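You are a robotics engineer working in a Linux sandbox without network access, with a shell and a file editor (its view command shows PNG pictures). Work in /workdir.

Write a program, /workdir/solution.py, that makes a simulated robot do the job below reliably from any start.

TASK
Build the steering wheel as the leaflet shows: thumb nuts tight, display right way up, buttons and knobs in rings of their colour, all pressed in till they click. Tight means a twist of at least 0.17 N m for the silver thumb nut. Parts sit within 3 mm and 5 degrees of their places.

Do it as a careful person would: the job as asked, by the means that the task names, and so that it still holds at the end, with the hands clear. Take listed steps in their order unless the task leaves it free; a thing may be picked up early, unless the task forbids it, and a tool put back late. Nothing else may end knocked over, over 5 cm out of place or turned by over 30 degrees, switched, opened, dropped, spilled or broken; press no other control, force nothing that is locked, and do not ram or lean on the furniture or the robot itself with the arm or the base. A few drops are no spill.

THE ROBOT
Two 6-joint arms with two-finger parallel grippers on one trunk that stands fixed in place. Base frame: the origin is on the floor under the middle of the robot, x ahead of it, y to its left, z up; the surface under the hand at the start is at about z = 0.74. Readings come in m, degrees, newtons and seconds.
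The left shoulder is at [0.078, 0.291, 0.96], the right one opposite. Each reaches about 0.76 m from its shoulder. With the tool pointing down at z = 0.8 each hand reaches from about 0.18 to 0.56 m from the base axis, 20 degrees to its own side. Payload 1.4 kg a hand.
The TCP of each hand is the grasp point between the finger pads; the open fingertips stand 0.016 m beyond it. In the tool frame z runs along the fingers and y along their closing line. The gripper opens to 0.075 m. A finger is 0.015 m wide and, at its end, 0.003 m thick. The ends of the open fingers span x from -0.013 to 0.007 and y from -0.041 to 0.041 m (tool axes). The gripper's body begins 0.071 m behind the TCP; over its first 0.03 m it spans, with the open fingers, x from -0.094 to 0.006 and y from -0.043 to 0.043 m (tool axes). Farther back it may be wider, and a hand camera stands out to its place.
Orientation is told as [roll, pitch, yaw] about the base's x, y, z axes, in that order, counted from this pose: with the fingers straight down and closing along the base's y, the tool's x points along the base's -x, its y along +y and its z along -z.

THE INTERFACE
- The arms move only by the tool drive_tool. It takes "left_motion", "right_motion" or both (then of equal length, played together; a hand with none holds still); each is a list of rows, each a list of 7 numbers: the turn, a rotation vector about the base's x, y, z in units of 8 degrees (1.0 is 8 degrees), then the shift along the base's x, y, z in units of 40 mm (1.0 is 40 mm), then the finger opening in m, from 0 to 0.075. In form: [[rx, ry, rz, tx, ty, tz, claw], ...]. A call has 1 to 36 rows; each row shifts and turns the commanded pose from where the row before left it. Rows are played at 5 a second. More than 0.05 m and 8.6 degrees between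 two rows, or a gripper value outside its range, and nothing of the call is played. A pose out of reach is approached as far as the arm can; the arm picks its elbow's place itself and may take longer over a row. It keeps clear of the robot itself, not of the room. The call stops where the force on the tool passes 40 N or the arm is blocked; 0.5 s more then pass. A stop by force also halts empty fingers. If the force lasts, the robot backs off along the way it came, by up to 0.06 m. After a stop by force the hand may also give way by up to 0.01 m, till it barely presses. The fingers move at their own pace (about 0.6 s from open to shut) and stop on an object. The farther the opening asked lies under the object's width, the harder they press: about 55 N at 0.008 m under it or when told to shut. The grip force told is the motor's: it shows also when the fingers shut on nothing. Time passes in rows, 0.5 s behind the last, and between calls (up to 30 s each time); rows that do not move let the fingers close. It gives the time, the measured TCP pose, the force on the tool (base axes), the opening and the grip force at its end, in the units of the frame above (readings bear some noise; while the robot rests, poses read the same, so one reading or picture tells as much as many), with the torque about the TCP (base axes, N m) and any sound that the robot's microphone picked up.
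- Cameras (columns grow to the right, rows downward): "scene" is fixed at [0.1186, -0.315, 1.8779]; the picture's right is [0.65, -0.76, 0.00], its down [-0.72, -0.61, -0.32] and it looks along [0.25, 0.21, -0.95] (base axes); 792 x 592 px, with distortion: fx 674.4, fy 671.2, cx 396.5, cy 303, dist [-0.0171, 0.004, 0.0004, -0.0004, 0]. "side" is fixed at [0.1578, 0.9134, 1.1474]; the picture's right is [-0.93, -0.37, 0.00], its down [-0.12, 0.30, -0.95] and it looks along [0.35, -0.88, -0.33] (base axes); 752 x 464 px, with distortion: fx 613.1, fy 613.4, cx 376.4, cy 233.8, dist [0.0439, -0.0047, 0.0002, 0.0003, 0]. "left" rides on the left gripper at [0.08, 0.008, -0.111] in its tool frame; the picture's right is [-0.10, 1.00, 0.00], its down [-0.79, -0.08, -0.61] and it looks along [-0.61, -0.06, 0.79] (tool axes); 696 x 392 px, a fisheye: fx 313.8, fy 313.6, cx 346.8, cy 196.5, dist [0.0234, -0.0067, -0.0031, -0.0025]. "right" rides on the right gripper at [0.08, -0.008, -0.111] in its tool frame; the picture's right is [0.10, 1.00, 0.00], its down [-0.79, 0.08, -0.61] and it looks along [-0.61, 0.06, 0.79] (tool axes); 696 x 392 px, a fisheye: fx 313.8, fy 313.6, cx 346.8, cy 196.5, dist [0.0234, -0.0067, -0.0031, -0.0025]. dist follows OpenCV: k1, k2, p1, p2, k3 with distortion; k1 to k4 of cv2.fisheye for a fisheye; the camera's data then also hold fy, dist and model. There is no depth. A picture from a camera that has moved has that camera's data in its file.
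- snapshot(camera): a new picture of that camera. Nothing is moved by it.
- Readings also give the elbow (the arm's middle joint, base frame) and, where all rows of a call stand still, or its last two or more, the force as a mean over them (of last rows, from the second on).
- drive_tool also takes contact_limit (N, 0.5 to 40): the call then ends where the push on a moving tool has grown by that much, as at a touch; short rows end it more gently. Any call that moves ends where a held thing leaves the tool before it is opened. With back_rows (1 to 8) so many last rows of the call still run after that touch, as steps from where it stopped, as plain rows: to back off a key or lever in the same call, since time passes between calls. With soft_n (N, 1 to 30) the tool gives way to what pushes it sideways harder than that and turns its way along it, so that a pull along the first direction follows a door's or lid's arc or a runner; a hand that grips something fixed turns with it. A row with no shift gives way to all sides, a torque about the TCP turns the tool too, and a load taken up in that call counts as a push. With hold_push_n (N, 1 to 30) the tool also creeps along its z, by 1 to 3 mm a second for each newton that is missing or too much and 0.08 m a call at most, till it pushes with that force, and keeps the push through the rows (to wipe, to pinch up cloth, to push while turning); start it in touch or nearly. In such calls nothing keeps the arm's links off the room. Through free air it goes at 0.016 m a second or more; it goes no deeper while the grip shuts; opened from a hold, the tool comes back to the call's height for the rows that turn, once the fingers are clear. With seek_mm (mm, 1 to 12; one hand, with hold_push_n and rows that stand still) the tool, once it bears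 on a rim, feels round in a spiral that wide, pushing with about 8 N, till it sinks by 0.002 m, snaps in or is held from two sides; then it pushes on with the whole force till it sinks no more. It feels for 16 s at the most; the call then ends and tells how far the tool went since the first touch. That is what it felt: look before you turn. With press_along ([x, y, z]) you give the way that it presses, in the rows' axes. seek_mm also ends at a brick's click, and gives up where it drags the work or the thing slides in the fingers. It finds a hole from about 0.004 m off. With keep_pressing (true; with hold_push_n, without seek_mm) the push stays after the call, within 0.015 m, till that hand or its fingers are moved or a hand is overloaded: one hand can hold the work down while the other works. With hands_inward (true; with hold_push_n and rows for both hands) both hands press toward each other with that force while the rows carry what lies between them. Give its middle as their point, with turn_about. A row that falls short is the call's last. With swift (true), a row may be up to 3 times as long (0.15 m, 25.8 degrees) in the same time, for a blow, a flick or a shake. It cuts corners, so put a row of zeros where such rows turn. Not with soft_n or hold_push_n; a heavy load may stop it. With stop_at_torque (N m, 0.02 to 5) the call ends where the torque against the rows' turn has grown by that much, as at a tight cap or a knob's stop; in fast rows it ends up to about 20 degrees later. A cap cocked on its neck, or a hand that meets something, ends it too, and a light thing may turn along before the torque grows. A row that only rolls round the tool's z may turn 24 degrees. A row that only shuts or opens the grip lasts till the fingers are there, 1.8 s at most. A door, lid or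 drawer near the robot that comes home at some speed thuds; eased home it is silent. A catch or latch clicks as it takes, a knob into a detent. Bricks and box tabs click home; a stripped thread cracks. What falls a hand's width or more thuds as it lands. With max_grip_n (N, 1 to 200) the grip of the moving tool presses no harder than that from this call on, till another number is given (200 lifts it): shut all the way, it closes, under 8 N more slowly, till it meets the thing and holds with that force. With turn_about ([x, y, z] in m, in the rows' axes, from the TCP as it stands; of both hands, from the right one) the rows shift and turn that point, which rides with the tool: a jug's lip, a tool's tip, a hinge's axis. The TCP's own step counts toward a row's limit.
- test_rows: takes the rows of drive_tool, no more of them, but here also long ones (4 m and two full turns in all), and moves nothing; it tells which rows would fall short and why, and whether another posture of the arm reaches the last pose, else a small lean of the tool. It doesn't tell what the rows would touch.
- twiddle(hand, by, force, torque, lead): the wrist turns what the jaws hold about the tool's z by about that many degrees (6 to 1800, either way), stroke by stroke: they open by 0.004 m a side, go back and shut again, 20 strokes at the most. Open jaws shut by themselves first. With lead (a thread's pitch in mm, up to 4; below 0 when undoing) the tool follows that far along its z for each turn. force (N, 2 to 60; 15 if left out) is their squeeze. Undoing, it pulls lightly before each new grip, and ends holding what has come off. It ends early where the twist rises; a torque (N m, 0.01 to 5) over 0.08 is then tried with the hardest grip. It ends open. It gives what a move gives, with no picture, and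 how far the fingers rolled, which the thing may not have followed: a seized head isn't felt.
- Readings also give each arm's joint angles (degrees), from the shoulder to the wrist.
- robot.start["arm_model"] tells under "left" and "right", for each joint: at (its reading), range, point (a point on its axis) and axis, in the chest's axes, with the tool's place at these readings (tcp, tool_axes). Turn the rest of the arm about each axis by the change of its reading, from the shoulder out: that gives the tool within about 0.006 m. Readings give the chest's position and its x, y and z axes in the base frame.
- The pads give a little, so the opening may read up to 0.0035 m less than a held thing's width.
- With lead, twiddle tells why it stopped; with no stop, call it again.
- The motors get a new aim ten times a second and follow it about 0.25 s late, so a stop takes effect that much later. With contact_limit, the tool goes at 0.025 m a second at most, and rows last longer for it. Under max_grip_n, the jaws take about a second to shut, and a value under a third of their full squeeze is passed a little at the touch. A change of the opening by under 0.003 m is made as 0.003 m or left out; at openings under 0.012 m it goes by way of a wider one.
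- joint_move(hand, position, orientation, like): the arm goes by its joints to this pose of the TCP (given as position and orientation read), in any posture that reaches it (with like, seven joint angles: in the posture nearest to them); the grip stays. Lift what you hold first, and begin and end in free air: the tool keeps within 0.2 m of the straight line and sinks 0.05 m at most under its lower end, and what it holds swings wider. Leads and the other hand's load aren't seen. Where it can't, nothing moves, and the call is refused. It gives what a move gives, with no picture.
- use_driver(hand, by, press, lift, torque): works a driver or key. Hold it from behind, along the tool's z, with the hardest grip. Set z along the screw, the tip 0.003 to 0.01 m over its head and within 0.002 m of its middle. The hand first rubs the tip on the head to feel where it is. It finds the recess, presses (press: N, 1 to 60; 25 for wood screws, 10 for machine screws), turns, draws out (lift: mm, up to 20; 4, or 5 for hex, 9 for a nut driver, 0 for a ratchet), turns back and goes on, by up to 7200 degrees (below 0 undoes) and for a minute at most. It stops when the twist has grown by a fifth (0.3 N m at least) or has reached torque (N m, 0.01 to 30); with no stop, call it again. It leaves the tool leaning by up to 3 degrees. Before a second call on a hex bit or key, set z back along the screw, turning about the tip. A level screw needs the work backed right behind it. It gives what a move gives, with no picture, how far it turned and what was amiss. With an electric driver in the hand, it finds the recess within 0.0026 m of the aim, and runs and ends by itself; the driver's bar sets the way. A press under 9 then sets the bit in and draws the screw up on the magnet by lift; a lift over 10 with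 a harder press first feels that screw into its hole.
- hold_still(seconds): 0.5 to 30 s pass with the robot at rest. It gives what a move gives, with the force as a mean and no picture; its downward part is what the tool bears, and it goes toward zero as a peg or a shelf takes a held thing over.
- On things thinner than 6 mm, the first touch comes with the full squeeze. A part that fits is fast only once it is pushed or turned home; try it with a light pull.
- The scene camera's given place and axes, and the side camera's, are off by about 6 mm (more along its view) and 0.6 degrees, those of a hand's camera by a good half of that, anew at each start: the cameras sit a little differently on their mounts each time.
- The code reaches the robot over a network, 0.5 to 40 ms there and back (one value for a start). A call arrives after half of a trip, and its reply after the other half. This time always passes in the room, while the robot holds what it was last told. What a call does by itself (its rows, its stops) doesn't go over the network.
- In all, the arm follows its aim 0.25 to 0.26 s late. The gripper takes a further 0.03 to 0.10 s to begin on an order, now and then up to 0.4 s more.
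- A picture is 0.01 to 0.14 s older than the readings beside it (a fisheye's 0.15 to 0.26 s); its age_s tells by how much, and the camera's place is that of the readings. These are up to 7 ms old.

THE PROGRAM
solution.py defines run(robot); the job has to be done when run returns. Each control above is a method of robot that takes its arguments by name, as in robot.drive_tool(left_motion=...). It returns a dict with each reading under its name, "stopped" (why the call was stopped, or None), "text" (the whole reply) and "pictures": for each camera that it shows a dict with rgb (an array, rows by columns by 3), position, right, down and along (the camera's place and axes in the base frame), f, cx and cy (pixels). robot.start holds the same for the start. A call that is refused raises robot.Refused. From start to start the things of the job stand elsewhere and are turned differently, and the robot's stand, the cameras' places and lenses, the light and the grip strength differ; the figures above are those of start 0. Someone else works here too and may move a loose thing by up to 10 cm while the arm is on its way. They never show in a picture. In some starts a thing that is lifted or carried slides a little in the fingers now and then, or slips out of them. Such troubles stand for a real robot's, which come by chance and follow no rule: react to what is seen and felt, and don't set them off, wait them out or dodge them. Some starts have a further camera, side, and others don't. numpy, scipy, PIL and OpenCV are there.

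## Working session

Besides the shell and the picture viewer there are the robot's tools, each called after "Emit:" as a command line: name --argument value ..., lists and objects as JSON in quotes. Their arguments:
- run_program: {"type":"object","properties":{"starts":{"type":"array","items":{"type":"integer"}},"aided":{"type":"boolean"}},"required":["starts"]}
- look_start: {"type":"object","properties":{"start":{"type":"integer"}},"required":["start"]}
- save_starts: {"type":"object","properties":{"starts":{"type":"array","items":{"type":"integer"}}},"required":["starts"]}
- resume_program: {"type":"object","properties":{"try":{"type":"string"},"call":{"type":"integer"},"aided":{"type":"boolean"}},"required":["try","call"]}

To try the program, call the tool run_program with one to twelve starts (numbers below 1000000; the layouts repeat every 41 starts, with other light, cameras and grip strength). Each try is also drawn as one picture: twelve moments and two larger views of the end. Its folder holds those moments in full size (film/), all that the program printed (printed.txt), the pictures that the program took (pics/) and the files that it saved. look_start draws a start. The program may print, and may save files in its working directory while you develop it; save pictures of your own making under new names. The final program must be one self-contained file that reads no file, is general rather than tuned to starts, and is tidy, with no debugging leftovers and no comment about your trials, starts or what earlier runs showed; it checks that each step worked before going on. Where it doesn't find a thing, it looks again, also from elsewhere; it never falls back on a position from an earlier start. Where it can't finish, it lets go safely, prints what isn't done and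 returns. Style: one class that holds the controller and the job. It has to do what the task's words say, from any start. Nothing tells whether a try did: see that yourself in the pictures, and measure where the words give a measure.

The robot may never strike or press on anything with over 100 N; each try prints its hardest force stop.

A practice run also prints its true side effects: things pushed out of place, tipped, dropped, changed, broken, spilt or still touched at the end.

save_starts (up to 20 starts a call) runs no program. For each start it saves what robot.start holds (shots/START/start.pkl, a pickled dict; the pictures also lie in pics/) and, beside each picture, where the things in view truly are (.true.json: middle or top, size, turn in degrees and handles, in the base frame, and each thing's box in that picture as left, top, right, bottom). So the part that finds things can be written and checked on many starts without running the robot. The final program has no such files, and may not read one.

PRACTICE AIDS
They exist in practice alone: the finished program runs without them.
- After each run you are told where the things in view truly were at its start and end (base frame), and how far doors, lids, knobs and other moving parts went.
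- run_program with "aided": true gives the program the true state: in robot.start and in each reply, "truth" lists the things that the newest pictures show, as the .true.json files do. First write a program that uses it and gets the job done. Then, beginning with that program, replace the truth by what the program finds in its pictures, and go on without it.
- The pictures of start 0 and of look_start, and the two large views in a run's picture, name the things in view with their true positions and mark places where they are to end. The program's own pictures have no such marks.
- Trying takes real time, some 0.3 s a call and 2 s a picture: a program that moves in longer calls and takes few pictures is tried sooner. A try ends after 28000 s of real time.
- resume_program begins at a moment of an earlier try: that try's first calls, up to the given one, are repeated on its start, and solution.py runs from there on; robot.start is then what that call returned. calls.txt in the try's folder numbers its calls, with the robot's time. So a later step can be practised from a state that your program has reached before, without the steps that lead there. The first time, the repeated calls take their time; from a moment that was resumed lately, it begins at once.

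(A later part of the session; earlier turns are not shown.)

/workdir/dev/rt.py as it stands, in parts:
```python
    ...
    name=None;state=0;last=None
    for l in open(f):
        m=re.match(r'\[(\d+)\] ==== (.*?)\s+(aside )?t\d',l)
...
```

```bash
cd /workdir; sed -i "s/    for l in open(f):/    for l in open(f):\n        l=re.sub(r' +',' ',l).replace('[ ','[').replace(' ]',']').replace('array','').replace('np.float64','')/" dev/rt.py; python dev/rt.py 2>&1 | tail -90
```

```text
F 034_start62 thumb nut 1 314 ('ok', '0.51', '0.54', '86') t 2 bt 1
F 034_start62 purple knob 633 ('ok', '0.60', '0.77', '71') t 3 bt 1
F 034_start64 thumb nut 1 355 ('ok', '0.90', None, '89') t 161 bt 4
F 034_start64 purple knob 925 ('ok', '0.57', '0.64', '79') t 3 bt 6
F 034_start69 green button 1059 ('ok', '0.53', '0.71', '54') t 73 bt 1
F 034_start70 white button 451 ('ok', '0.66', '0.75', '120') t 4 bt 2
F 034_start74 thumb nut 1 304 ('ok', '0.48', '0.67', '88') t 179 bt 5
F 034_start74 purple knob 472 ('NO', '0.25', '0.37', '92') t 89 bt 1
F 034_start75 thumb nut 2 402 ('NO', '0.40', '0.51', '93') t 179 bt 1
F 034_start78 white button 853 ('ok', '0.61', '0.64', '153') t 3 bt 2
F 035_start82 white button 478 ('ok', '0.67', '0.73', '127') t 3 bt 3
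F 035_start82 blue button 514 ('ok', '0.59', '0.64', '83') t 2 bt 1
F 035_start83 white button 497 ('ok', '0.60', '0.58', '64') t 0 bt 1
F 035_start83 white button 868 ('ok', '0.59', '0.70', '81') t 1 bt 0
F 035_start83 white button 1005 ('ok', '0.69', '0.68', '136') t 3 bt 3
F 035_start84 thumb nut 1 283 ('ok', '0.54', '0.48', '85') t 1 bt 1
F 035_start85 thumb nut 2 309 ('ok', '0.61', '0.58', '89') t 0 bt 0
F 035_start85 white button 480 ('ok', '0.66', '0.75', '121') t 4 bt 2
F 035_start87 white button 562 ('ok', '0.69', '0.56', '139') t 7 bt 3
F 035_start88 white button 515 ('ok', '0.68', '0.71', '144') t 5 bt 2
F 035_start88 blue button 577 ('ok', '0.68', '0.68', '120') t 1 bt 1
F 035_start89 thumb nut 1 248 ('ok', '0.53', '0.57', '86') t 1 bt 1
F 035_start89 thumb nut 2 337 ('ok', '0.67', '0.68', '92') t 1 bt 1
F 035_start89 blue button 513 ('ok', '0.61', '0.68', '133') t 3 bt 2
F 035_start89 white button 806 ('ok', '0.65', '0.69', '133') t 3 bt 3
F 035_start90 thumb nut 3 399 ('ok', '0.64', '0.64', '93') t 0 bt 0
F 035_start90 blue button 554 ('ok', '0.69', '0.71', '121') t 1 bt 0
F 035_start90 white button 862 ('ok', '0.66', '0.71', '127') t 4 bt 1
F 035_start91 thumb nut 2 295 ('ok', '0.58', '0.60', '89') t 1 bt 1
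F 035_start91 blue button 537 ('ok', '0.66', '0.70', '110') t 2 bt 3
F 035_start92 thumb nut 1 245 ('ok', '0.65', '0.62', '95') t 1 bt 1
F 035_start92 white button 532 ('ok', '0.66', '0.69', '127') t 2 bt 1
F 035_start92 blue button 575 ('ok', '0.55', '0.52', '135') t 2 bt 0
F 035_start93 thumb nut 2 331 ('ok', '0.65', '0.66', '88') t 0 bt 0
F 035_start93 white button 566 ('ok', '0.55', '0.59', '122') t 5 bt 2
F 035_start93 blue button 626 ('ok', '0.52', '0.56', '140') t 5 bt 1
F 035_start93 green button 856 ('ok', '0.57', '0.64', '105') t 2 bt 1
F 035_start93 purple knob 896 ('ok', '0.69', '0.75', '69') t 2 bt 2
F 035_start93 gold knob 940 ('NO', '0.20', '0.40', '92') t 32 bt 2
F 039_start217 white button 521 ('ok', '0.64', '0.70', '132') t 0 bt 0
F 039_start217 blue button 584 ('ok', '0.69', '0.73', '160') t 3 bt 1
F 039_start218 thumb nut 1 297 ('ok', '0.63', '0.63', '89') t 2 bt 1
F 039_start218 thumb nut 2 377 ('ok', '0.65', '0.59', '85') t 1 bt 1
F 039_start218 white button 578 ('ok', '0.64', '0.69', '122') t 2 bt 1
F 039_start219 thumb nut 1 238 ('ok', '0.58', '0.52', '85') t 1 bt 0
F 039_start219 white button 511 ('ok', '0.62', '0.77', '137') t 6 bt 4
F 039_start220 white button 556 ('ok', '0.60', '0.64', '121') t 3 bt 2
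F 039_start220 yellow button 626 ('ok', '0.88', None, '149') t 73 bt 2
F 039_start220 orange button 682 ('ok', '0.92', None, '129') t 90 bt 1
F 039_start220 green button 804 ('ok', '0.73', '0.71', '131') t 90 bt 1
F 039_start220 blue button 906 ('ok', '0.69', '0.68', '117') t 3 bt 2
F 039_start221 white button 547 ('ok', '0.58', '0.69', '127') t 6 bt 2
F 039_start224 thumb nut 1 244 ('ok', '0.59', '0.56', '89') t 1 bt 0
F 039_start224 thumb nut 2 333 ('ok', '0.64', '0.59', '92') t 0 bt 0
F 039_start224 blue button 619 ('ok', '0.69', '0.69', '124') t 2 bt 1
F 039_start225 white button 498 ('ok', '0.63', '0.75', '135') t 1 bt 1
F 039_start243 thumb nut 1 225 ('ok', '0.64', '0.67', '91') t 0 bt 0
F 039_start243 white button 501 ('ok', '0.66', '0.70', '128') t 3 bt 0
F 039_start244 thumb nut 2 368 ('ok', '0.65', '0.63', '90') t 0 bt 1
F 039_start244 white button 617 ('ok', '0.66', '0.74', '120') t 3 bt 2
F 039_start245 thumb nut 1 263 ('ok', '0.58', '0.52', '86') t 1 bt 1
F 039_start245 white button 630 ('ok', '0.66', '0.71', '136') t 5 bt 2
F 039_start245 blue button 665 ('ok', '0.64', '0.63', '120') t 3 bt 3
R 034_start72 purple knob 826 ('ok', '0.64', '0.83', '92') first 0.70 t 1 bt 1
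R 034_start72 purple knob 841 ('ok', '0.68', '0.81', '90') first 0.70 t 2 bt 0
R 034_start75 thumb nut 3 293 ('ok', '0.84', '0.84', '98') first 0.87 t 0 bt 0
R 034_start76 thumb nut 3 242 ('ok', '0.92', None, '84') first 0.92 t 8 bt 2
R 034_start76 thumb nut 3 256 ('ok', '0.93', None, '84') first 0.92 t 1 bt 3
R 035_start82 purple knob 771 ('ok', '0.79', '0.80', '72') first 0.84 t 1 bt 1
R 035_start83 white button 512 ('ok', '0.84', '0.89', '103') first 0.60 t 24 bt 1
R 035_start83 white button 545 ('NO', '0.14', '0.33', '107') first 0.60 t 4 bt 1
R 035_start83 white button 562 ('NO', '0.19', '0.41', '82') first 0.60 t 8 bt 1
R 035_start83 white button 882 ('ok', '0.85', '0.89', '105') first 0.59 t 23 bt 2
R 035_start83 gold knob 1087 ('ok', '0.85', None, '60') first 0.83 t 3 bt 1
R 035_start84 green button 867 ('ok', '0.71', '0.81', '133') first 0.94 t 12 bt 2
R 035_start84 green button 890 ('NO', '0.38', '0.40', '61') first 0.94 t 19 bt 7
R 035_start84 green button 963 ('ok', '0.58', '0.75', '142') first 0.94 t 12 bt 2
R 035_start85 white button 493 ('ok', '0.75', '0.79', '134') first 0.66 t 2 bt 1
R 035_start89 orange button 658 ('ok', '0.95', None, '123') first 0.97 t 2 bt 1
R 035_start91 gold knob 830 ('ok', '0.86', None, '73') first 0.93 t 3 bt 1
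R 039_start219 purple knob 808 ('ok', '0.74', '0.73', '61') first 0.83 t 3 bt 0
R 039_start219 purple knob 825 ('ok', '0.93', None, '72') first 0.83 t 7 bt 1
R 039_start220 gold knob 1019 ('ok', '0.90', None, '81') first 0.91 t 6 bt 1
R 039_start221 gold knob 924 ('ok', '0.94', None, '80') first 0.95 t 1 bt 1
R 039_start225 orange button 621 ('ok', '0.47', '0.75', '137') first 0.92 t 28 bt 1
R 039_start243 yellow button 586 ('ok', '0.77', '0.89', '118') first 0.85 t 11 bt 3
R 039_start243 orange button 630 ('ok', '0.75', '0.93', '112') first 0.95 t 14 bt 7
R 039_start243 orange button 643 ('ok', '0.66', '0.81', '115') first 0.95 t 17 bt 1
R 039_start244 red button 870 ('ok', '0.84', '0.86', '159') first 0.86 t 3 bt 1
R 039_start245 gold knob 976 ('ok', '0.72', '0.74', '67') first 0.94 t 3 bt 1
```

```bash
cd /workdir; grep "====\|TROUBLE\|plan ->\|drag\|plan_load" runs/039_start243/log.txt | sed 's/  */ /g' | awk '/display/{f=1} f' | cut -c1-170 | tail -60; grep "====\|TROUBLE\|plan ->\|drag\|plan_load" runs/039_start245/log.txt | sed 's/  */ /g' | awk '/==== display/{f=1} f' | cut -c1-170 | head -40
```

```text
[951] ==== display t2107
[951] plan -> right cost 5.94 tool [ 680 -481 773 -72 49 12] rel pitch 50 w50.1 ROUGH -21 12
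[955] plan -> right cost 6.50 tool [ 680 -500 773 -66 49 12] rel pitch 50 w53.0 ROUGH -26 13
[966] TROUBLE in pick the fingers did not shut on the display
[967] ==== display t2135
[967] plan -> right cost 7.34 tool [ 680 -500 773 -66 49 12] rel pitch 50 w53.1 ROUGH -27 13
[972] plan -> None
[972] drag 
[972] plan_drag -> right tool [ 716 -475 781 -120 -10 40] move [-70. 0. 0.] from [ 733 -501 752 -78 0] to [ 680 -485 752 -28 0]
[983] ==== display t2174
[983] plan -> right cost 2.69 tool [ 675 -482 767 -30 44 0] rel pitch 44 w44.0 ROUGH 2 0
[987] plan -> None
[987] drag 
[987] plan_drag -> right tool [ 712 -476 781 -120 -10 40] move [-67.6 -18.1 0. ] from [ 729 -502 753 -78 0] to [ 680 -500 753 -20 0]
[998] ==== display t2212
[998] plan -> right cost 2.82 tool [ 674 -498 767 -18 44 0] rel pitch 44 w43.8 ROUGH -2 -0
[1002] plan -> right cost 4.96 tool [ 671 -486 773 -72 49 12] rel pitch 130 w48.4 ROUGH 16 -12
[1015] plan_load -> sqFalse w45.2 place [ 526 -540 785 100 73] tool [ 527 -526 805 85 -60 7]
[1022] ==== display t2260
[1022] plan -> right cost 2.10 tool [ 527 -545 796 -78 16 4] rel pitch 89 w46.5 ROUGH 4 -1
[1026] plan -> right cost 3.03 tool [ 551 -514 767 -66 38 -20] rel pitch 48 w54.9 ROUGH -25 1
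[1039] plan_load -> sqTrue w43.2 place [508 144 748 40 0] tool [498 137 769 40 38 -1]
[1047] ==== display t2309
[1047] plan -> left cost 2.19 tool [507 143 767 40 8 0] rel pitch 8 w44.0 relay
[1052] plan -> left cost 2.08 tool [511 139 765 36 0 0] rel pitch 0 w44.3 ROUGH 3 -0
[1065] plan_load -> sqTrue w44.0 place [454 36 748 -80 0] tool [455 33 765 -83 1 1]
[1073] ==== display t2367
[1073] plan -> right cost 1.38 tool [451 30 769 92 44 -14] rel pitch 46 w47.5 seat
[1080] plan -> right cost 1.37 tool [452 30 769 90 44 -14] rel pitch 46 w47.5 seat
[1090] plan_load -> sqTrue w45.2 seat
[1109] TROUBLE in insert the display has turned in the fingers
[1110] plan_load -> sqTrue w45.2 place [ 454 36 748 -140 0] tool [449 34 771 36 45 -11]
[1117] ==== display t2468
[1117] plan -> right cost 1.32 tool [447 35 769 32 44 -14] rel pitch 46 w47.5 seat
[1122] plan -> right cost 1.32 tool [447 39 769 32 44 -14] rel pitch 46 w47.5 seat
[1132] plan_load -> sqTrue w45.0 seat
[1155] ==== left grip t2530
[1155] plan -> right cost 0.25 tool [ 468 -480 767 1 36 0] rel pitch 36 w28.0 seat
[1159] plan -> right cost 2.99 tool [ 478 -500 763 36 16 12] rel pitch 39 w34.0 ROUGH 15 -28
[1171] plan_load -> sqTrue w27.5 place [454 36 748 40 0] tool [453 35 761 40 16 1]
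[1179] ==== left grip t2578
[1179] plan -> right cost 0.22 tool [450 33 767 40 36 0] rel pitch 36 w28.0 seat
[1185] plan -> right cost 0.22 tool [449 32 767 40 36 0] rel pitch 36 w28.0 seat
[1195] plan_load -> sqTrue w27.0 seat
[1215] ==== right grip t2627
[1215] plan -> right cost 0.07 tool [ 479 -354 767 -45 16 0] rel pitch 16 w28.0 seat
[1219] plan -> right cost 0.06 tool [ 479 -359 767 -46 16 0] rel pitch 16 w28.0 seat
[1229] plan_load -> sqTrue w27.2 seat
[997] ==== display t2202
[997] plan -> right cost 5.22 tool [ 702 -417 771 -66 49 8] rel pitch 50 w53.1 ROUGH -22 8
[1003] plan -> right cost 5.55 tool [ 702 -419 773 -66 44 12] rel pitch 45 w50.8 ROUGH -22 12
[1014] TROUBLE in pick the fingers did not shut on the display
[1015] ==== display t2231
[1015] plan -> right cost 6.40 tool [ 702 -419 773 -66 44 12] rel pitch 45 w50.8 ROUGH -22 12
[1027] TROUBLE in inspect the display is not where it was
[1028] ==== display t2257
[1074] plan -> right cost 3.84 tool [ 762 -371 852 54 38 -40] rel pitch 174 w64.2 ROUGH -30 -1
[1084] TROUBLE in inspect the display is not where it was
[1085] ==== display t2409
[1131] plan -> right cost 2.39 tool [ 447 -455 775 60 16 -20] rel pitch 91 w16.3 ROUGH -1 -88
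[1139] plan -> right cost 2.48 tool [ 455 -455 775 -126 0 16] rel pitch 87 w20.1 ROUGH 8 82
[1144] TROUBLE in approach the display does not show under the fingers
[1145] ==== display t2576
[1145] plan -> right cost 2.54 tool [ 452 -459 774 66 30 -20] rel pitch 89 w17.7 ROUGH 4 -86
[1153] plan -> right cost 2.43 tool [ 456 -465 777 48 30 -12] rel pitch 87 w20.5 ROUGH -9 81
[1158] TROUBLE in approach the display does not show under the fingers
[1159] ==== display t2608
[1159] plan -> right cost 3.12 tool [ 459 -462 778 -126 0 12] rel pitch 92 w17.3 ROUGH 3 -86
[1167] TROUBLE in inspect the display is not where it was
[1168] ==== display t2630
[1214] plan -> right cost 1.10 tool [ 584 -358 832 -30 49 -24] rel pitch 105 w44.0 ROUGH 3 -0
[1224] TROUBLE in inspect the display is not where it was
[1225] ==== display t2785
[1271] plan -> None
[1281] TROUBLE in inspect the display is not where it was
[1282] ==== display t2941
[1328] plan -> right cost 1.06 tool [ 601 -365 819 -36 49 -24] rel pitch 109 w43.1 ROUGH 0 0
[1338] TROUBLE in inspect the display is not where it was
[1339] ==== display t3102
[1385] plan -> right cost 5.72 tool [ 717 -397 773 -60 49 12] rel pitch 50 w50.0 ROUGH -20 12
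[1394] TROUBLE in inspect the display is not where it was
[1395] ==== left grip t3260
[1395] plan -> left cost 0.19 tool [503 161 767 0 32 0] rel pitch 32 w28.0 seat
[1400] plan -> left cost 0.19 tool [512 165 767 3 32 0] rel pitch 32 w28.0 seat
[1410] plan_load -> sqFalse w33.1 place [436 162 748 160 0] tool [428 156 769 -20 32 32]
[1417] ==== left grip t3301
[1417] plan -> left cost 0.17 tool [432 164 767 -20 32 0] rel pitch 32 w28.0 seat
[1421] plan -> left cost 0.17 tool [432 164 767 -20 32 0] rel pitch 32 w28.0 seat
```

```bash
cd /workdir; for d in runs/03[1-9]_start*; do s=${d##*start}; l=$(grep -A14 "==== display" $d/log.txt | grep "plan ->" | head -2 | tail -1 | sed 's/  */ /g' | cut -c1-100); n=$(grep -c "==== display" $d/log.txt); echo "L$((s%41)) ${d#runs/} n$n $l"; done | sort -t L -k2 -n | awk '{print}' | grep -v "cost 0\.\|cost 1\." | cut -c1-150; dev/L 039 243 972 1002 170 | grep -v "see r\|spot r"
```

```text
L2 031_start2 n3 [32] plan -> right cost 3.38 tool [ 637 -387 774 63 40 -12] rel pitch 41 w46.9 relay
L2 035_start84 n6 [1106] plan -> right cost 3.77 tool [ 638 -389 771 60 44 -8] rel pitch 45 w47.8 ROUGH -12 -8
L4 035_start86 n0 
L5 033_start46 n 
L6 033_start47 n 
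L7 033_start48 n 
L10 033_start51 n 
L10 035_start92 n0 
L10 036_start92 n0 
L10 037_start92 n0 
L10 038_start92 n0 
L11 035_start93 n11 [1058] plan -> right cost 2.39 tool [ 660 -419 762 -54 44 0] rel pitch 44 w43.3 ROUGH -1 -0
L12 033_start53 n 
L14 033_start55 n 
L14 039_start219 n2 [890] plan -> right cost 2.79 tool [ 662 -510 762 18 49 0] rel pitch 49 w48.3 ROUGH 14 -0
L15 032_start15 n 
L15 033_start56 n 
L16 039_start221 n8 [946] plan -> right cost 2.73 tool [ 609 -308 771 96 0 -8] rel pitch 8 w46.0 ROUGH 4 -8
L17 033_start58 n 
L18 032_start18 n 
L18 033_start59 n 
L19 032_start19 n 
L19 033_start60 n 
L20 033_start61 n 
L22 032_start22 n 
L23 031_start23 n2 [43] plan -> right cost 2.67 tool [ 649 -298 763 60 44 -4] rel pitch 44 w53.4 ROUGH 19 -4
L23 032_start23 n 
L23 034_start64 n5 [379] plan -> right cost 2.67 tool [ 649 -297 763 60 44 -4] rel pitch 44 w53.4 ROUGH 19 -4
L25 032_start25 n 
L28 032_start28 n 
L29 031_start29 n1 [30] plan -> right cost 2.76 tool [ 686 -448 766 48 48 -20] rel pitch 51 w47.8 relay
L29 034_start70 n4 [573] plan -> right cost 3.07 tool [ 686 -442 766 48 48 -20] rel pitch 51 w47.8 relay
L30 031_start30 n4 [31] plan -> right cost 2.73 tool [ 660 -518 762 -48 44 0] rel pitch 44 w46.0 ROUGH -8 0
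L30 032_start30 n 
L31 034_start72 n4 [887] plan -> right cost 2.11 tool [ 645 -340 773 -67 36 8] rel pitch 37 w46.0 relay
L32 032_start32 n 
L34 032_start34 n 
L35 034_start76 n6 [485] plan -> right cost 3.41 tool [ 703 -360 773 -55 48 10] rel pitch 49 w46.7 relay
L36 032_start36 n 
L37 032_start37 n 
L38 039_start243 n8 [955] plan -> right cost 6.50 tool [ 680 -500 773 -66 49 12] rel pitch 50 w53.0 ROUGH -26 13
L39 033_start39 n 
L39 039_start244 n2 [997] plan -> right cost 5.05 tool [ 693 -363 773 -54 44 12] rel pitch 46 w48.1 ROUGH -16 12
L40 039_start245 n10 [1003] plan -> right cost 5.55 tool [ 702 -419 773 -66 44 12] rel pitch 45 w50.8 ROUGH -22 12
[972] plan -> None
[972] drag 
[972] plan_drag -> right tool [716 -475 781 -120 -10 40] move [-70. 0. 0.] from [733 -501 752 -78 0] to [680 -485 752 -28 0]
[973] d r n1 t2154 [649 -413 859 -45 40 0] e47 F [0.2 -0.1 0.1] tz 0.0 w0.0 g44 
[974] d r n15 t2157 [688 -461 817 -119 -9 40] e63 F [-0.6 -0.2 0.2] tz 0.05 w0.0 g44 
[976] d r n8 t2160 [705 -470 801 -120 -10 41] e55 {'contact_limit': 15} F [-3.9 0.7 -0.1] tz 0.03 w0.0 g44 
[978] d r n6 t2161 [709 -472 790 -120 -10 40] e52 {'contact_limit': 15} F [-3.7 1.7 0.9] tz -0.03 w0.0 g44 
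[979] d r n8 t2164 [716 -477 785 -120 -10 40] e47 {'contact_limit': 15} F [-4.6 1.4 0.4] tz 0.01 w0.0 g44 
[980] d r n5 t2165 [717 -476 782 -121 -11 40] e46 {'hold_push_n': 3} F [-5.1 1.6 3.6] tz -0.02 w0.0 g44 
[981] d r n6 t2167 [717 -476 781 -121 -11 40] e46 {'hold_push_n': 3} F [-5.2 1.9 4.1] tz -0.02 w0.0 g44 
[982] d r n24 t2172 [649 -478 763 -123 -14 44] e83 {'hold_push_n': 5} F [4. -0.6 3.4] tz -0.01 w0.0 g44 
[983] d r n6 t2174 [611 -460 772 -122 -12 39] e94 F [1. -0.1 -1.5] tz 0.0 w0.0 g44 
[983] ==== display t2174
[983] plan -> right cost 2.69 tool [675 -482 767 -30 44 0] rel pitch 44 w44.0 ROUGH 2 0
[984] d r n22 t2180 [597 -511 839 12 41 -2] e68 F [-2.6 2.1 -0.1] tz -0.03 w75.0 g0 
[986] d r n8 t2185 [649 -482 839 -16 41 -1] e58 F [-2.1 0.6 0.2] tz -0.01 w75.0 g0 
[987] plan -> None
[987] drag 
[987] plan_drag -> right tool [712 -476 781 -120 -10 40] move [-67.6 -18.1 0.] from [729 -502 753 -78 0] to [680 -500 753 -20 0]
[988] d r n1 t2191 [647 -484 837 -16 41 -1] e58 F [-0.8 0.3 0.3] tz -0.01 w0.0 g42 
[989] d r n18 t2195 [683 -461 814 -119 -9 39] e66 F [-1.2 1.2 1.6] tz 0.02 w0.0 g42 
[991] d r n8 t2198 [699 -470 799 -120 -10 40] e59 {'contact_limit': 15} F [-4. 1.1 -0.1] tz -0.01 w0.0 g42 
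[993] d r n5 t2200 [706 -473 791 -120 -10 40] e55 {'contact_limit': 15} F [-3.6 1.1 0.7] tz -0.01 w0.0 g42 
[994] d r n8 t2202 [711 -476 786 -121 -10 40] e51 {'contact_limit': 15} F [-3.7 1.2 1.] tz -0.04 w0.0 g42 
[995] d r n5 t2203 [712 -476 782 -121 -11 40] e50 {'hold_push_n': 3} F [-4.6 1.3 3.4] tz -0.03 w0.0 g42 
[996] d r n6 t2205 [712 -475 782 -121 -11 40] e50 {'hold_push_n': 3} F [-2.9 0.5 4.7] tz -0.01 w0.0 g42 
[997] d r n24 t2210 [647 -494 765 -123 -14 43] e82 {'hold_push_n': 5} F [3.4 0.9 3.4] tz 0.0 w0.0 g42 
[998] d r n6 t2212 [610 -481 776 -122 -12 39] e92 F [1.4 -1.2 -0.5] tz -0.01 w0.0 g42 
[998] ==== display t2212
[998] plan -> right cost 2.82 tool [674 -498 767 -18 44 0] rel pitch 44 w43.8 ROUGH -2 -0
[999] d r n22 t2218 [597 -525 838 11 41 -2] e67 F [-3.5 1. 1.] tz -0.01 w75.0 g0 
[1001] d r n8 t2223 [607 -495 837 -18 31 -1] e56 F [-3.6 1.2 -0.4] tz 0.05 w75.0 g0 
[1002] plan -> right cost 4.96 tool [671 -486 773 -72 49 12] rel pitch 130 w48.4 ROUGH 16 -12grep: runs/032_start15/log.txt: No such file or directory
grep: runs/032_start15/log.txt: No such file or directory
grep: runs/032_start18/log.txt: No such file or directory
grep: runs/032_start18/log.txt: No such file or directory
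grep: runs/032_start19/log.txt: No such file or directory
grep: runs/032_start19/log.txt: No such file or directory
grep: runs/032_start22/log.txt: No such file or directory
grep: runs/032_start22/log.txt: No such file or directory
grep: runs/032_start23/log.txt: No such file or directory
grep: runs/032_start23/log.txt: No such file or directory
grep: runs/032_start25/log.txt: No such file or directory
grep: runs/032_start25/log.txt: No such file or directory
grep: runs/032_start28/log.txt: No such file or directory
grep: runs/032_start28/log.txt: No such file or directory
grep: runs/032_start30/log.txt: No such file or directory
grep: runs/032_start30/log.txt: No such file or directory
grep: runs/032_start32/log.txt: No such file or directory
grep: runs/032_start32/log.txt: No such file or directory
grep: runs/032_start34/log.txt: No such file or directory
grep: runs/032_start34/log.txt: No such file or directory
grep: runs/032_start36/log.txt: No such file or directory
grep: runs/032_start36/log.txt: No such file or directory
grep: runs/032_start37/log.txt: No such file or directory
grep: runs/032_start37/log.txt: No such file or directory
grep: runs/033_start39/log.txt: No such file or directory
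grep: runs/033_start39/log.txt: No such file or directory
grep: runs/033_start46/log.txt: No such file or directory
grep: runs/033_start46/log.txt: No such file or directory
grep: runs/033_start47/log.txt: No such file or directory
grep: runs/033_start47/log.txt: No such file or directory
grep: runs/033_start48/log.txt: No such file or directory
grep: runs/033_start48/log.txt: No such file or directory
grep: runs/033_start51/log.txt: No such file or directory
grep: runs/033_start51/log.txt: No such file or directory
grep: runs/033_start53/log.txt: No such file or directory
grep: runs/033_start53/log.txt: No such file or directory
grep: runs/033_start55/log.txt: No such file or directory
grep: runs/033_start55/log.txt: No such file or directory
grep: runs/033_start56/log.txt: No such file or directory
grep: runs/033_start56/log.txt: No such file or directory
grep: runs/033_start58/log.txt: No such file or directory
grep: runs/033_start58/log.txt: No such file or directory
grep: runs/033_start59/log.txt: No such file or directory
grep: runs/033_start59/log.txt: No such file or directory
grep: runs/033_start60/log.txt: No such file or directory
grep: runs/033_start60/log.txt: No such file or directory
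grep: runs/033_start61/log.txt: No such file or directory
grep: runs/033_start61/log.txt: No such file or directory
```

```bash
cd /workdir; cat build.py; sed -n 1,200p dev/hook.py | cut -c1-220; ls dev
```

```text
import sys,glob,base64,zlib
"""build.py [dev script ... @state.pkl]: joins the sources; with a script, adds the practice hooks and that script"""
s=''.join(open(f).read() for f in sorted(glob.glob('/workdir/src/p*.py')))
for f in sys.argv[1:]:
    if f==sys.argv[1]: s+='\n\n'+open('/workdir/dev/hook.py').read()
    if f.startswith('@'): s+='\n\nSTATE = '+repr(base64.b64encode(zlib.compress(open(f[1:],'rb').read())))+'\n'
    elif '=' in f: s+='\n'+f+'\n'
    elif f!='-': s+='\n\n'+open(f).read()
open('/workdir/solution.py','w').write(s)
# ---- practice hooks
import pickle, time as _time, traceback
np.set_printoptions(precision=1, suppress=True, linewidth=220)
U6 = np.array([1e3, 1e3, 1e3, 57.3, 57.3, 57.3])
_W = WheelBuilder
_state = dict(calls=0, truth=None, time=0.0, fails={})
_log = open('log.txt', 'w')
STATE, MAXFAIL, STOP_AFTER, PICS, MAXCALLS = None, 4, None, True, 1700
def say(*a): print(f"[{_state['calls']}]", *a, file=_log, flush=True)
NAMES = {'paddle bar': ('shift paddle bar', (0, -.4, 2)), 'spacer': ('wheel spacer', (0, -8, 7)), 'wheel plate': ('steering wheel plate', (0, 11, 2)), 'clamp plate': ('clamp plate', (0, -8, 4)), 'display': ('dash display
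for _c in BUTTONS: NAMES[_c + ' button'] = (_c + ' push button', (0, 0, .5))
for _c in KNOBS: NAMES[_c + ' knob'] = (_c + ' rotary knob', (0, 0, 3))
for _i in range(3): NAMES[f'thumb nut {_i + 1}'] = ('silver thumb nut', (0, 0, 6.3))
def show(T): return np.r_[T[:3, 3] * 1e3, heading(T[:3, 0]), math.degrees(math.acos(min(T[2, 2], 1)))]
def showtool(T): return np.r_[T[:3, 3] * 1e3, wrap(heading(T[:3, 1]) - 90), math.degrees(math.atan2(-T[2, 0], -T[2, 2])), math.degrees(math.asin(T[2, 1]))]
def true_of(b, name, T=None):
    if name not in NAMES or not _state['truth'] or name not in b.value: return ''
    T = b.where(name) if T is None else T
    n, c = NAMES[name]; P = carry(T, np.array(c) * MM); L = [t for t in _state['truth'] if t['name'] == n]
    if not L: return ''
    t = min(L, key=lambda t: np.linalg.norm(P - t['centre']))
    return f"| true {(np.array(t['centre']) * 1e3).round().astype(int)} y{t['yaw']:.0f} t{t['tilt']} bel-true {(P - t['centre']) * 1e3} y{heading(T[:3, 0]):.0f} t{show(T)[4]:.0f}"
def _short(s):
    for a, c in (('the force on the tool changed by as much as was asked', 'TOUCH'), ("; the commanded pose now lies on the row's line, as far along as the tool got", ''), ('; the commanded pose is now the measured one',
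    return s
class _Spy:
    def __init__(s, robot): s._r = robot; s.start = robot.start; s.Refused = robot.Refused; _state['truth'] = robot.start.get('truth')
    def __getattr__(s, name):
        f = getattr(s._r, name)
        def call(**kw):
            try: r = f(**kw)
            finally: _state['calls'] += 1
            if r.get('truth'): _state['truth'] = r['truth']
            _state['time'] = r.get('time', _state['time'])
            extra = {k.replace('the left tool ', '').replace('the right tool ', '')[:24]: v for k, v in r.items() if 'joints allow' not in k and k not in ('taken', 'stops so far', 'text', 'pictures', 'truth', 'stopped', 
            if name == 'drive_tool':
                h = 'left' if 'left_motion' in kw else 'right'; o = {k: v for k, v in kw.items() if 'motion' not in k and k != 'press_along'}
                say(f"    d {h[0]} n{len(kw[h + '_motion'])} t{r['time']:.0f}", showtool(_state['b'].truly(h, r)).round().astype(int), 'e%.0f' % r.get(h + '_joint angles', [0] * 4)[3], o or '', 'F', np.array(r.get(h + '_
            elif 'heard' in r: say('    HEARD in', name, r['heard'])
            return r
        return call
_init = _W.__init__
def _init2(self, robot): _state['b'] = self; _init(self, _Spy(robot))
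_W.truly = lambda b, h, r: b.true_arm(h, arm_angles(h, told_tool(r, h)))[0]
_W.__init__ = _init2
_KEYS = ('value', 'carrier', 'slot', 'angles', 'opening', 'told_mount', 'known', 'seated', 'blocks', 'false_places', 'brought', 'lost', 'failed_holds')
_snap = _W.snap
def _snap2(self, camera):
    v = _snap(self, camera); v['n'] = _state['calls']
    if PICS:
        v['draw'] = cv2.resize((255 * (v['picture']['rgb'] / 255.) ** .75).astype(np.uint8), None, fx=2, fy=2, interpolation=cv2.INTER_CUBIC)
        cv2.imwrite(f"o{v['n']:04d}.jpg", v['draw'][:, :, ::-1], [cv2.IMWRITE_JPEG_QUALITY, 80])
        pickle.dump(dict(picture={k: x for k, x in v['picture'].items() if k != 'rgb'}, name=camera, belief={k: getattr(self, k) for k in _KEYS}, spread=self.spread.astype(np.float32),
                     reading={k: x for k, x in self.reading.items() if k not in ('pictures', 'text', 'truth')}, truth=_state['truth']), open(f"s{v['n']:04d}.pkl", 'wb'))
    return v
_W.snap = _snap2
def _dots(b, view, name, shape, T, good):
    if not PICS: return
    view['camera'] = b.where(view['name'] + ' camera')
    t = edge_table(view, shape or b.things[name]['shape'], T, b.screens(view, name), 3)
    if t is not None:
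        ok = (t['weights'] * np.exp(-.5 * (t['offsets'] / .8) ** 2)).sum(1) > .2
        for p, o in zip(t['pixels'], ok): cv2.circle(view['draw'], tuple(np.round(((p + .5) * 2 - .5) * 8).astype(int)), 7, ((0, 255, 0) if good else (255, 255, 0)) if o else (255, 0, 255), -1, cv2.LINE_AA, 3)
        cv2.imwrite(f"o{view['n']:04d}.jpg", view['draw'][:, :, ::-1], [cv2.IMWRITE_JPEG_QUALITY, 80])
_observe = _W.observe
def _observe2(self, view, name, *a, **k):
    box, used = [], []; m, ac = self.measure, self.accept
    self.measure = lambda *a, **k: box.append(m(*a, **k)) or box[-1]
    self.accept = lambda f: (used.append(f), ac(f))
    try: good = _observe(self, view, name, *a, **k)
    finally: del self.measure, self.accept
    f = used[-1] if used else box[0]
    _dots(self, view, name, k.get('shape'), self.where(name), good)
    held = self.held and self.held['part']['name'] == name
    say(f"   see {view['name'][0]} {name} {'ok' if good else 'NO'}{' WIDE' if f is not box[0] else ''}", '/'.join('%.2f' % x['merit'] for x in box), f"n{f['count']}", f['step'] * U6, 'sd', np.sqrt(np.diag(f['doubt'])) * 
    return good
_W.observe = _observe2
_note = _W.note
def _note2(self, view, s):
    _note(self, view, s); n = s['item']['name']; _dots(self, view, n, None, self.where(n), True)
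    say(f"   spot {view['name'][0]} {n} {s['score']:.2f} p{s['paint']:.2f} e{s['share']:.2f} r{s['rest']}", show(self.where(n)).round().astype(int), true_of(self, n))
_W.note = _note2
def _trace(fn, text=None, after=None):
    f = getattr(_W, fn)
    def g(self, *a, **k):
        if text: say(' ', fn, text(self, *a, **k))
        try: r = f(self, *a, **k)
        except Trouble as e:
            if not hasattr(e, 'said'): e.said = 1; say('TROUBLE in', fn, e)
            raise
        if after: say(' ', fn, '->', after(self, r, *a, **k))
        return r
    setattr(_W, fn, g)
_trace('plan', after=lambda b, w, p, *a, **k: w and f"{w['hand']} cost {w['cost']:.2f} tool {showtool(b.resting(p) @ w['poses']).round().astype(int)} rel pitch {math.degrees(math.acos(-w['poses'][2, 2])):.0f} w{w['widths
_trace('plan_load', after=lambda b, w, a: f"sq{b.held.get('square')} w{b.held['width'] * 1e3:.1f} " + ('seat' if w is None else f"place {show(w).round().astype(int)} tool {showtool(b.load_at(w)).round().astype(int)}"))
_trace('plan_drag', after=lambda b, r, p: f"{r[0]} tool {showtool(r[1]).round().astype(int)} move {r[2] * 1e3} from {show(b.resting(p)).round().astype(int)} to {show(r[3]).round().astype(int)}")
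_trace('search', lambda b, items: [i['name'] for i in items][:4], lambda b, r, items: ['missing'] + [i['name'] for i in items if i['name'] not in b.known])
_trace('height_over_seat', after=lambda b, r: '%.1f' % (r * 1e3))
_trace('look_at_work', after=lambda b, r, h: (step_between(b.seat_of(b.held['part']), b.where(b.held['part']['name']))[:3] * 1e3, 'tilt %.1f' % show(b.where(b.held['part']['name']))[4]))
_trace('seen_at_seat', after=lambda b, r, h, p: (None if r is None else r * U6, true_of(b, p['name'], b.seat_of(p))))
_trace('plan_strokes', after=lambda b, r, p: (r[0], 'pitch %.0f' % showtool(r[1])[4], round(r[2]), round(r[3])))
for _fn in ('pick', 'locate', 'confirm', 'advance', 'approach', 'inspect', 'insert', 'seat', 'tighten', 'travel', 'drive'): _trace(_fn)
for _fn in ('recover', 'lay_down', 'release', 'press_home', 'drag', 'distrust', 'press', 'set_down', 'check_over'):
    if hasattr(_W, _fn): _trace(_fn, lambda *a, **k: '')
_work = _W.work_on
def _work2(self, part, aside=False):
    n = part['name']
    if n in self.done: return True
    if STOP_AFTER and STOP_AFTER in self.done or _state['calls'] > MAXCALLS: raise Trouble('enough')
    if _state['fails'].get(n, 0) >= MAXFAIL:
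        if part['kind'] == 'plate': raise Trouble('gave up on ' + n)
        say('GIVE UP', n); print('GIVE UP', n); self.done.append(n); self.known -= {n} - set(self.seated); return True
    d = {k: v for k, v in self.__dict__.items() if k not in ('robot', 'parts', 'fixtures', 'things') and not callable(v)}
    d['reading'] = {k: v for k, v in self.reading.items() if k not in ('pictures', 'truth')}; d['calls'] = _state['calls']
    if not self.held: pickle.dump(d, open(f"c{_state['calls']:04d}.pkl", 'wb'))
    say('====', n, 'aside' * aside, 't%.0f' % _state['time'])
    ok = _work(self, part, aside)
    if not ok: _state['fails'][n] = _state['fails'].get(n, 0) + 1
    return ok
_W.work_on = _work2
_over = _W.check_over
def _over2(self):
    gone = [n for n in self.done if _state['fails'].get(n, 0) >= MAXFAIL]; self.done = [n for n in self.done if n not in gone]; _over(self); self.done += gone
_W.check_over = _over2
_hemmed = _W.is_hemmed_in
_W.is_hemmed_in = lambda self, part: not self.seated and _hemmed(self, part)
def restore(robot):
    import base64, zlib
    d = pickle.loads(zlib.decompress(base64.b64decode(STATE))); _state['calls'] = d.pop('calls')
    b = WheelBuilder.__new__(WheelBuilder); b.__dict__.update(d); b.robot = _Spy(robot); _state['b'] = b
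    if isinstance(b.seated, list): b.seated = {n: .0065 for n in b.seated}; b.efforts = b.presses; b.overturned = set()
    for h in HANDS:
        if h + ' stand' not in b.value:
            b.believe(h + ' stand', np.zeros(6), STAND); b.value[h + ' stand'] = np.r_[-b.stand(h), 0, 0, 0]
    b.misfits = getattr(b, 'misfits', set()); b.lost = getattr(b, 'lost', set()); b.patience = getattr(b, 'patience', {n: 20 for n in b.failed_holds})
    if isinstance(b.false_places, dict): b.tried_places = {n: [] for n in b.false_places}; b.false_places = []
    b.fixtures, b.parts = make_fixtures(), make_parts(); b.things = {i['name']: i for i in b.fixtures + b.parts}; b.survey = lambda: None
    return b
def run(robot):
    try: (restore(robot) if STATE else WheelBuilder(robot)).run()
    except Exception: say(traceback.format_exc()); raise
    say('END t%.0f' % _state['time'])
K
L
M
__pycache__
aid.py
aid2.py
bel.py
cal.pkl
cal1.py
cal2.py
cam.py
cf.py
ck.py
core.py
d1.py
d2.py
d3.py
dif.py
disp.py
disp2.py
disp3.py
drags.py
e1.py
e2.py
e3.py
e4.py
e5.py
e6.py
e7.py
e8.py
e9.py
ed.py
ex.py
far.py
g1.py
g2.py
g3.py
g4.py
g5.py
g6.py
g7.py
g8.py
g9.py
gq.py
gr.py
gripviews.pkl
gv.py
hook.py
inhand.py
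ins.py
ins2.py
ins3.py
ins4.pkl
ins4.py
ins5.py
ins6.py
ins7.py
j1.py
j3.py
jig.pkl
jig3.pkl
jigcmp.py
jigs.pkl
kin.py
kin0.py
lb.py
lf.py
lg.py
lj.py
lj2.py
lj3.py
longs.py
ls.py
lw.py
lw2.py
m2.py
mont.py
nut1.py
nuts.py
p1.py
p2.py
p3.py
p4.py
p5.py
p6.py
p7.py
p8.py
pins.py
pins2.py
plans.py
plates.py
plates2.py
probe
q1.py
q2.py
r1.py
recal.py
relerr.py
rt.py
s2.py
sc.py
sc2.py
sc3.py
scan.py
self2.py
self3.py
self4.py
sheet.py
shelf.py
slips.py
smoke.py
sq.py
st.py
supp.py
t1.py
t2.py
t3.py
t4.py
t5.py
t6.py
t7.py
t8.py
t9.py
tab.py
tcperr.py
tcpfit.py
tcpfit2.py
tcpfit3.py
track.py
turned.py
wheel.pkl
wheelscore.py
wide.py
worlds
x1.py
x1f.py
z1.py
```

```bash
cd /workdir; cat src/p2_prims.py | sed -n 1,87p; grep -n "def touching" -A6 src/p4_arm.py; grep -n "def clearance" -A22 src/p4_arm.py; cat dev/ck.py; cat dev/far.py; cat dev/disp3.py
```

```text
# ---------------------------------------------------------------- shapes (given in mm)

def circle(x, y, radius, count=20):
    angles = np.arange(count) * 2 * math.pi / count
    return np.stack([x + radius * np.cos(angles), y + radius * np.sin(angles)], 1)


def rounded(corners, radius, count=16):
    """The outline around circles at these corners, anticlockwise."""
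    points = np.concatenate([circle(x, y, radius, count) for x, y in corners])
    return points[ConvexHull(points).vertices]


def rectangle(x0, x1, y0, y1):
    return np.array([(x0, y0), (x1, y0), (x1, y1), (x0, y1)], float)


def mirrored(right_half):
    half = np.array(right_half, float)
    return np.concatenate([half, half[::-1] * (-1, 1)])


def at_height(outline, z):
    return np.column_stack([outline, np.full(len(outline), z)])


def mark(outline, z, contrast, spacing=0.012):
    """A level edge that shows all round. Contrast weighs the logarithms of red, green and blue:
    the sum is about 1 or more higher inside the outline than outside."""
    return {"kind": "mark", "points": at_height(outline, z) * MM, "contrast": contrast, "spacing": spacing}


def wall(outline, z0, z1, contrast, spacing=0.02):
    """The silhouette of a flat piece of any outline."""
    return {**mark(outline, z1, contrast, spacing), "kind": "wall", "depth": (z1 - z0) * MM}


def solid(points, contrast=None, spacing=0.012):
    """A convex body: it hides what is behind it, and with a contrast its silhouette is an edge."""
    points = np.asarray(points, float) * MM
    planes = np.unique(ConvexHull(points).equations.round(9), axis=0)
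    return {"kind": "solid", "points": points, "planes": planes, "contrast": contrast, "spacing": spacing}


def prism(outline, z0, z1, contrast=None, spacing=0.012):
    return solid(np.concatenate([at_height(outline, z0), at_height(outline, z1)]), contrast, spacing)


def moved_planes(T, planes):
    normals = planes[:, :3] @ T[:3, :3].T
    return np.column_stack([normals, planes[:, 3] - normals @ T[:3, 3]])


def moved_shape(T, shape):
    return [{**feature, "points": carry(T, feature["points"]),
             **({"planes": moved_planes(T, feature["planes"])} if "planes" in feature else {})} for feature in shape]


def screens_of(shape, T):
    return [moved_planes(T, feature["planes"]) for feature in shape if feature["kind"] == "solid"]


def halo(outline, z, gap):
    """Points all round an outline, a gap outside it; several gaps take turns."""
    points, directions = along_loop(at_height(outline, z), cv2.arcLength(outline.astype(np.float32), True) / 60)
    return (points + np.resize(gap, (len(points), 1)) * np.cross(directions, UP)) * MM


def patch(outline, z, colour, weight=1.0, inset=2.0, without=()):
    """Points that show a colour: they fill a level outline, but for the outlines to do without."""
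    def depth(polygon, point):
        return cv2.pointPolygonTest(polygon.astype(np.float32), point, True)

    step = math.sqrt(cv2.contourArea(outline.astype(np.float32)) / 50)
    xs, ys = (np.arange(low + (high - low) % step / 2, high, step) for low, high in zip(outline.min(0), outline.max(0)))
    points = [(x, y) for x, y in [*itertools.product(xs, ys), *halo(outline, z, -inset)[::2, :2] / MM]
              if depth(outline, (x, y)) > 0.9 * inset and all(depth(gap, (x, y)) < -inset for gap in without)]
    return at_height(np.array(points), z) * MM, colour, weight


def ball(radius, z):
    """Points spread evenly over a sphere."""
    heights, angles = np.linspace(-0.97, 0.97, 40), 2.4 * np.arange(40)
    rings = np.sqrt(1 - heights ** 2)
    return (radius * np.stack([rings * np.cos(angles), rings * np.sin(angles), heights], 1) + z * UP) * MM
120:def touching(leans):
121-    """These leans of the tool, shifted so that its shut fingers touch the origin from above."""
122-    tips = carry(leans, FINGER_TIPS)
123-    weights = np.exp(-tips[..., 2:] / MM)
124-    return pose(-(tips * weights).sum(1) / weights.sum(1)) @ leans
125-
126-
135:def clearance(poses, points, boxes, enough=0.05):
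136-    """For each of many poses, how far these points that ride on it stay off the boxes."""
137-    gaps = np.full(len(poses), enough)
138-    extent = np.linalg.norm(points, axis=1).max()
139-    for box in boxes:
140-        near = np.linalg.norm(poses[:, :3, 3] - box["middle"], axis=1) < box["size"] + extent + enough
141-        planes = (box["planes"] @ poses[near]).astype(np.float32)
142-        heights = planes[..., :3] @ points.T.astype(np.float32) + planes[..., 3:]
143-        gaps[near] = np.minimum(gaps[near], heights.max(1).min(1))
144-    return gaps
145-
146-
147-def gap_to_spikes(poses, opening, spikes):
148-    """For each of many tool poses, how far the fingers' roots, the gripper's body and its camera stay off these points."""
149-    points, roots = carry(inverse(poses), spikes)[:, :, None] / MM, opening / 2 / MM + 18
150-    low, high = np.array([[(-60, -roots, -62), (5, roots, -42)], [(-94, -45, -88), (12, 45, -62)], [(-74, -30, -200), (-14, 30, -88)],
151-                          [(-14, -10, -128), (70, 10, -112)], [(70, -22, -137), (103, 22, -104)]]).swapaxes(0, 1)
152-    return np.maximum(low - points, points - high).max(3).min((1, 2)) * MM
153-
154-
155-def lowest(poses, points):
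156-    return (poses[:, 2, :3] @ points.T).min(1) + poses[:, 2, 3]
157-
from core import *
def ck(run,s,n):
    d=pickle.load(open(glob.glob(f'/workdir/runs/*{run}_start{s}')[0]+f'/c{n:04d}.pkl','rb')); b=WheelBuilder.__new__(WheelBuilder); b.__dict__.update(d)
    if isinstance(b.seated,list): b.seated={n:.0065 for n in b.seated}; b.efforts=b.presses; b.overturned=set()
    for h in HANDS:
        if h+' stand' not in b.value: b.slot=dict(b.slot); b.believe(h+' stand',np.zeros(6),STAND); b.value[h+' stand']=np.r_[-b.stand(h),0,0,0]
    b.misfits=set(); b.lost=getattr(b,"lost",set()); b.fixtures,b.parts=make_fixtures(),make_parts(); b.things={i['name']:i for i in b.fixtures+b.parts}; return b
def showtool(T): return np.r_[T[:3, 3] * 1e3, wrap(heading(T[:3, 1]) - 90), math.degrees(math.atan2(-T[2, 0], -T[2, 2])), math.degrees(math.asin(T[2, 1]))].round().astype(int)
import sys
sys.path.insert(0,'/workdir/dev')
from smoke import *
for s in sys.argv[1:]:
    b=world(int(s))
    for p in b.parts:
        n=p['name']
        if n not in b.known: continue
        c=b.centre(p); h=min(HANDS,key=lambda h:np.linalg.norm(c-shoulder_of(h))); out=(c-shoulder_of(h))[:2]; d=np.linalg.norm(out)
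        if d>0.585:
            w=b.plan(p,False); T=b.where(n)
            if w is None or w['cost']>3.2: print(s,n,'d%.0f'%(d*1e3),'yaw%.0f'%wrap(heading(T[:3,0])-heading(np.r_[out,0])),'tilt%.0f z%.0f'%(show(T)[4],T[2,3]*1e3),None if w is None else '%.1f'%w['cost'],flush=True)
from bel import *
np.set_printoptions(precision=0,suppress=True)
for n,p in ((982,(392,201,752)),(984,(392,201,752)),(992,(392,201,752)),(1032,None),(1034,None),(1036,None),(957,(571,-431,756)),(1015,(423,126,752))):
    b,v,d=load('029',5,n); part=b.things['display']; b.known=set(b.known)-{'display'}
    O=b.candidates(v,part,p and (np.array(p)*MM,.13)); best={}
    for o in sorted(O,key=lambda o:-o['score']): best.setdefault((o['rest'],o['item'] is part),o)
    print(n,' | '.join(f"r{k[0]}{'' if k[1] else 'B'} {o['score']:.2f} p{o['paint']:.2f} e{o['share']:.2f} pin{pins_shown(v,part,o['pose']):.1f} {o['pose'][:2,3]*1e3} {heading(o['pose'][:3,0]):.0f}" for k,o in list(best.items())[:3]))
```

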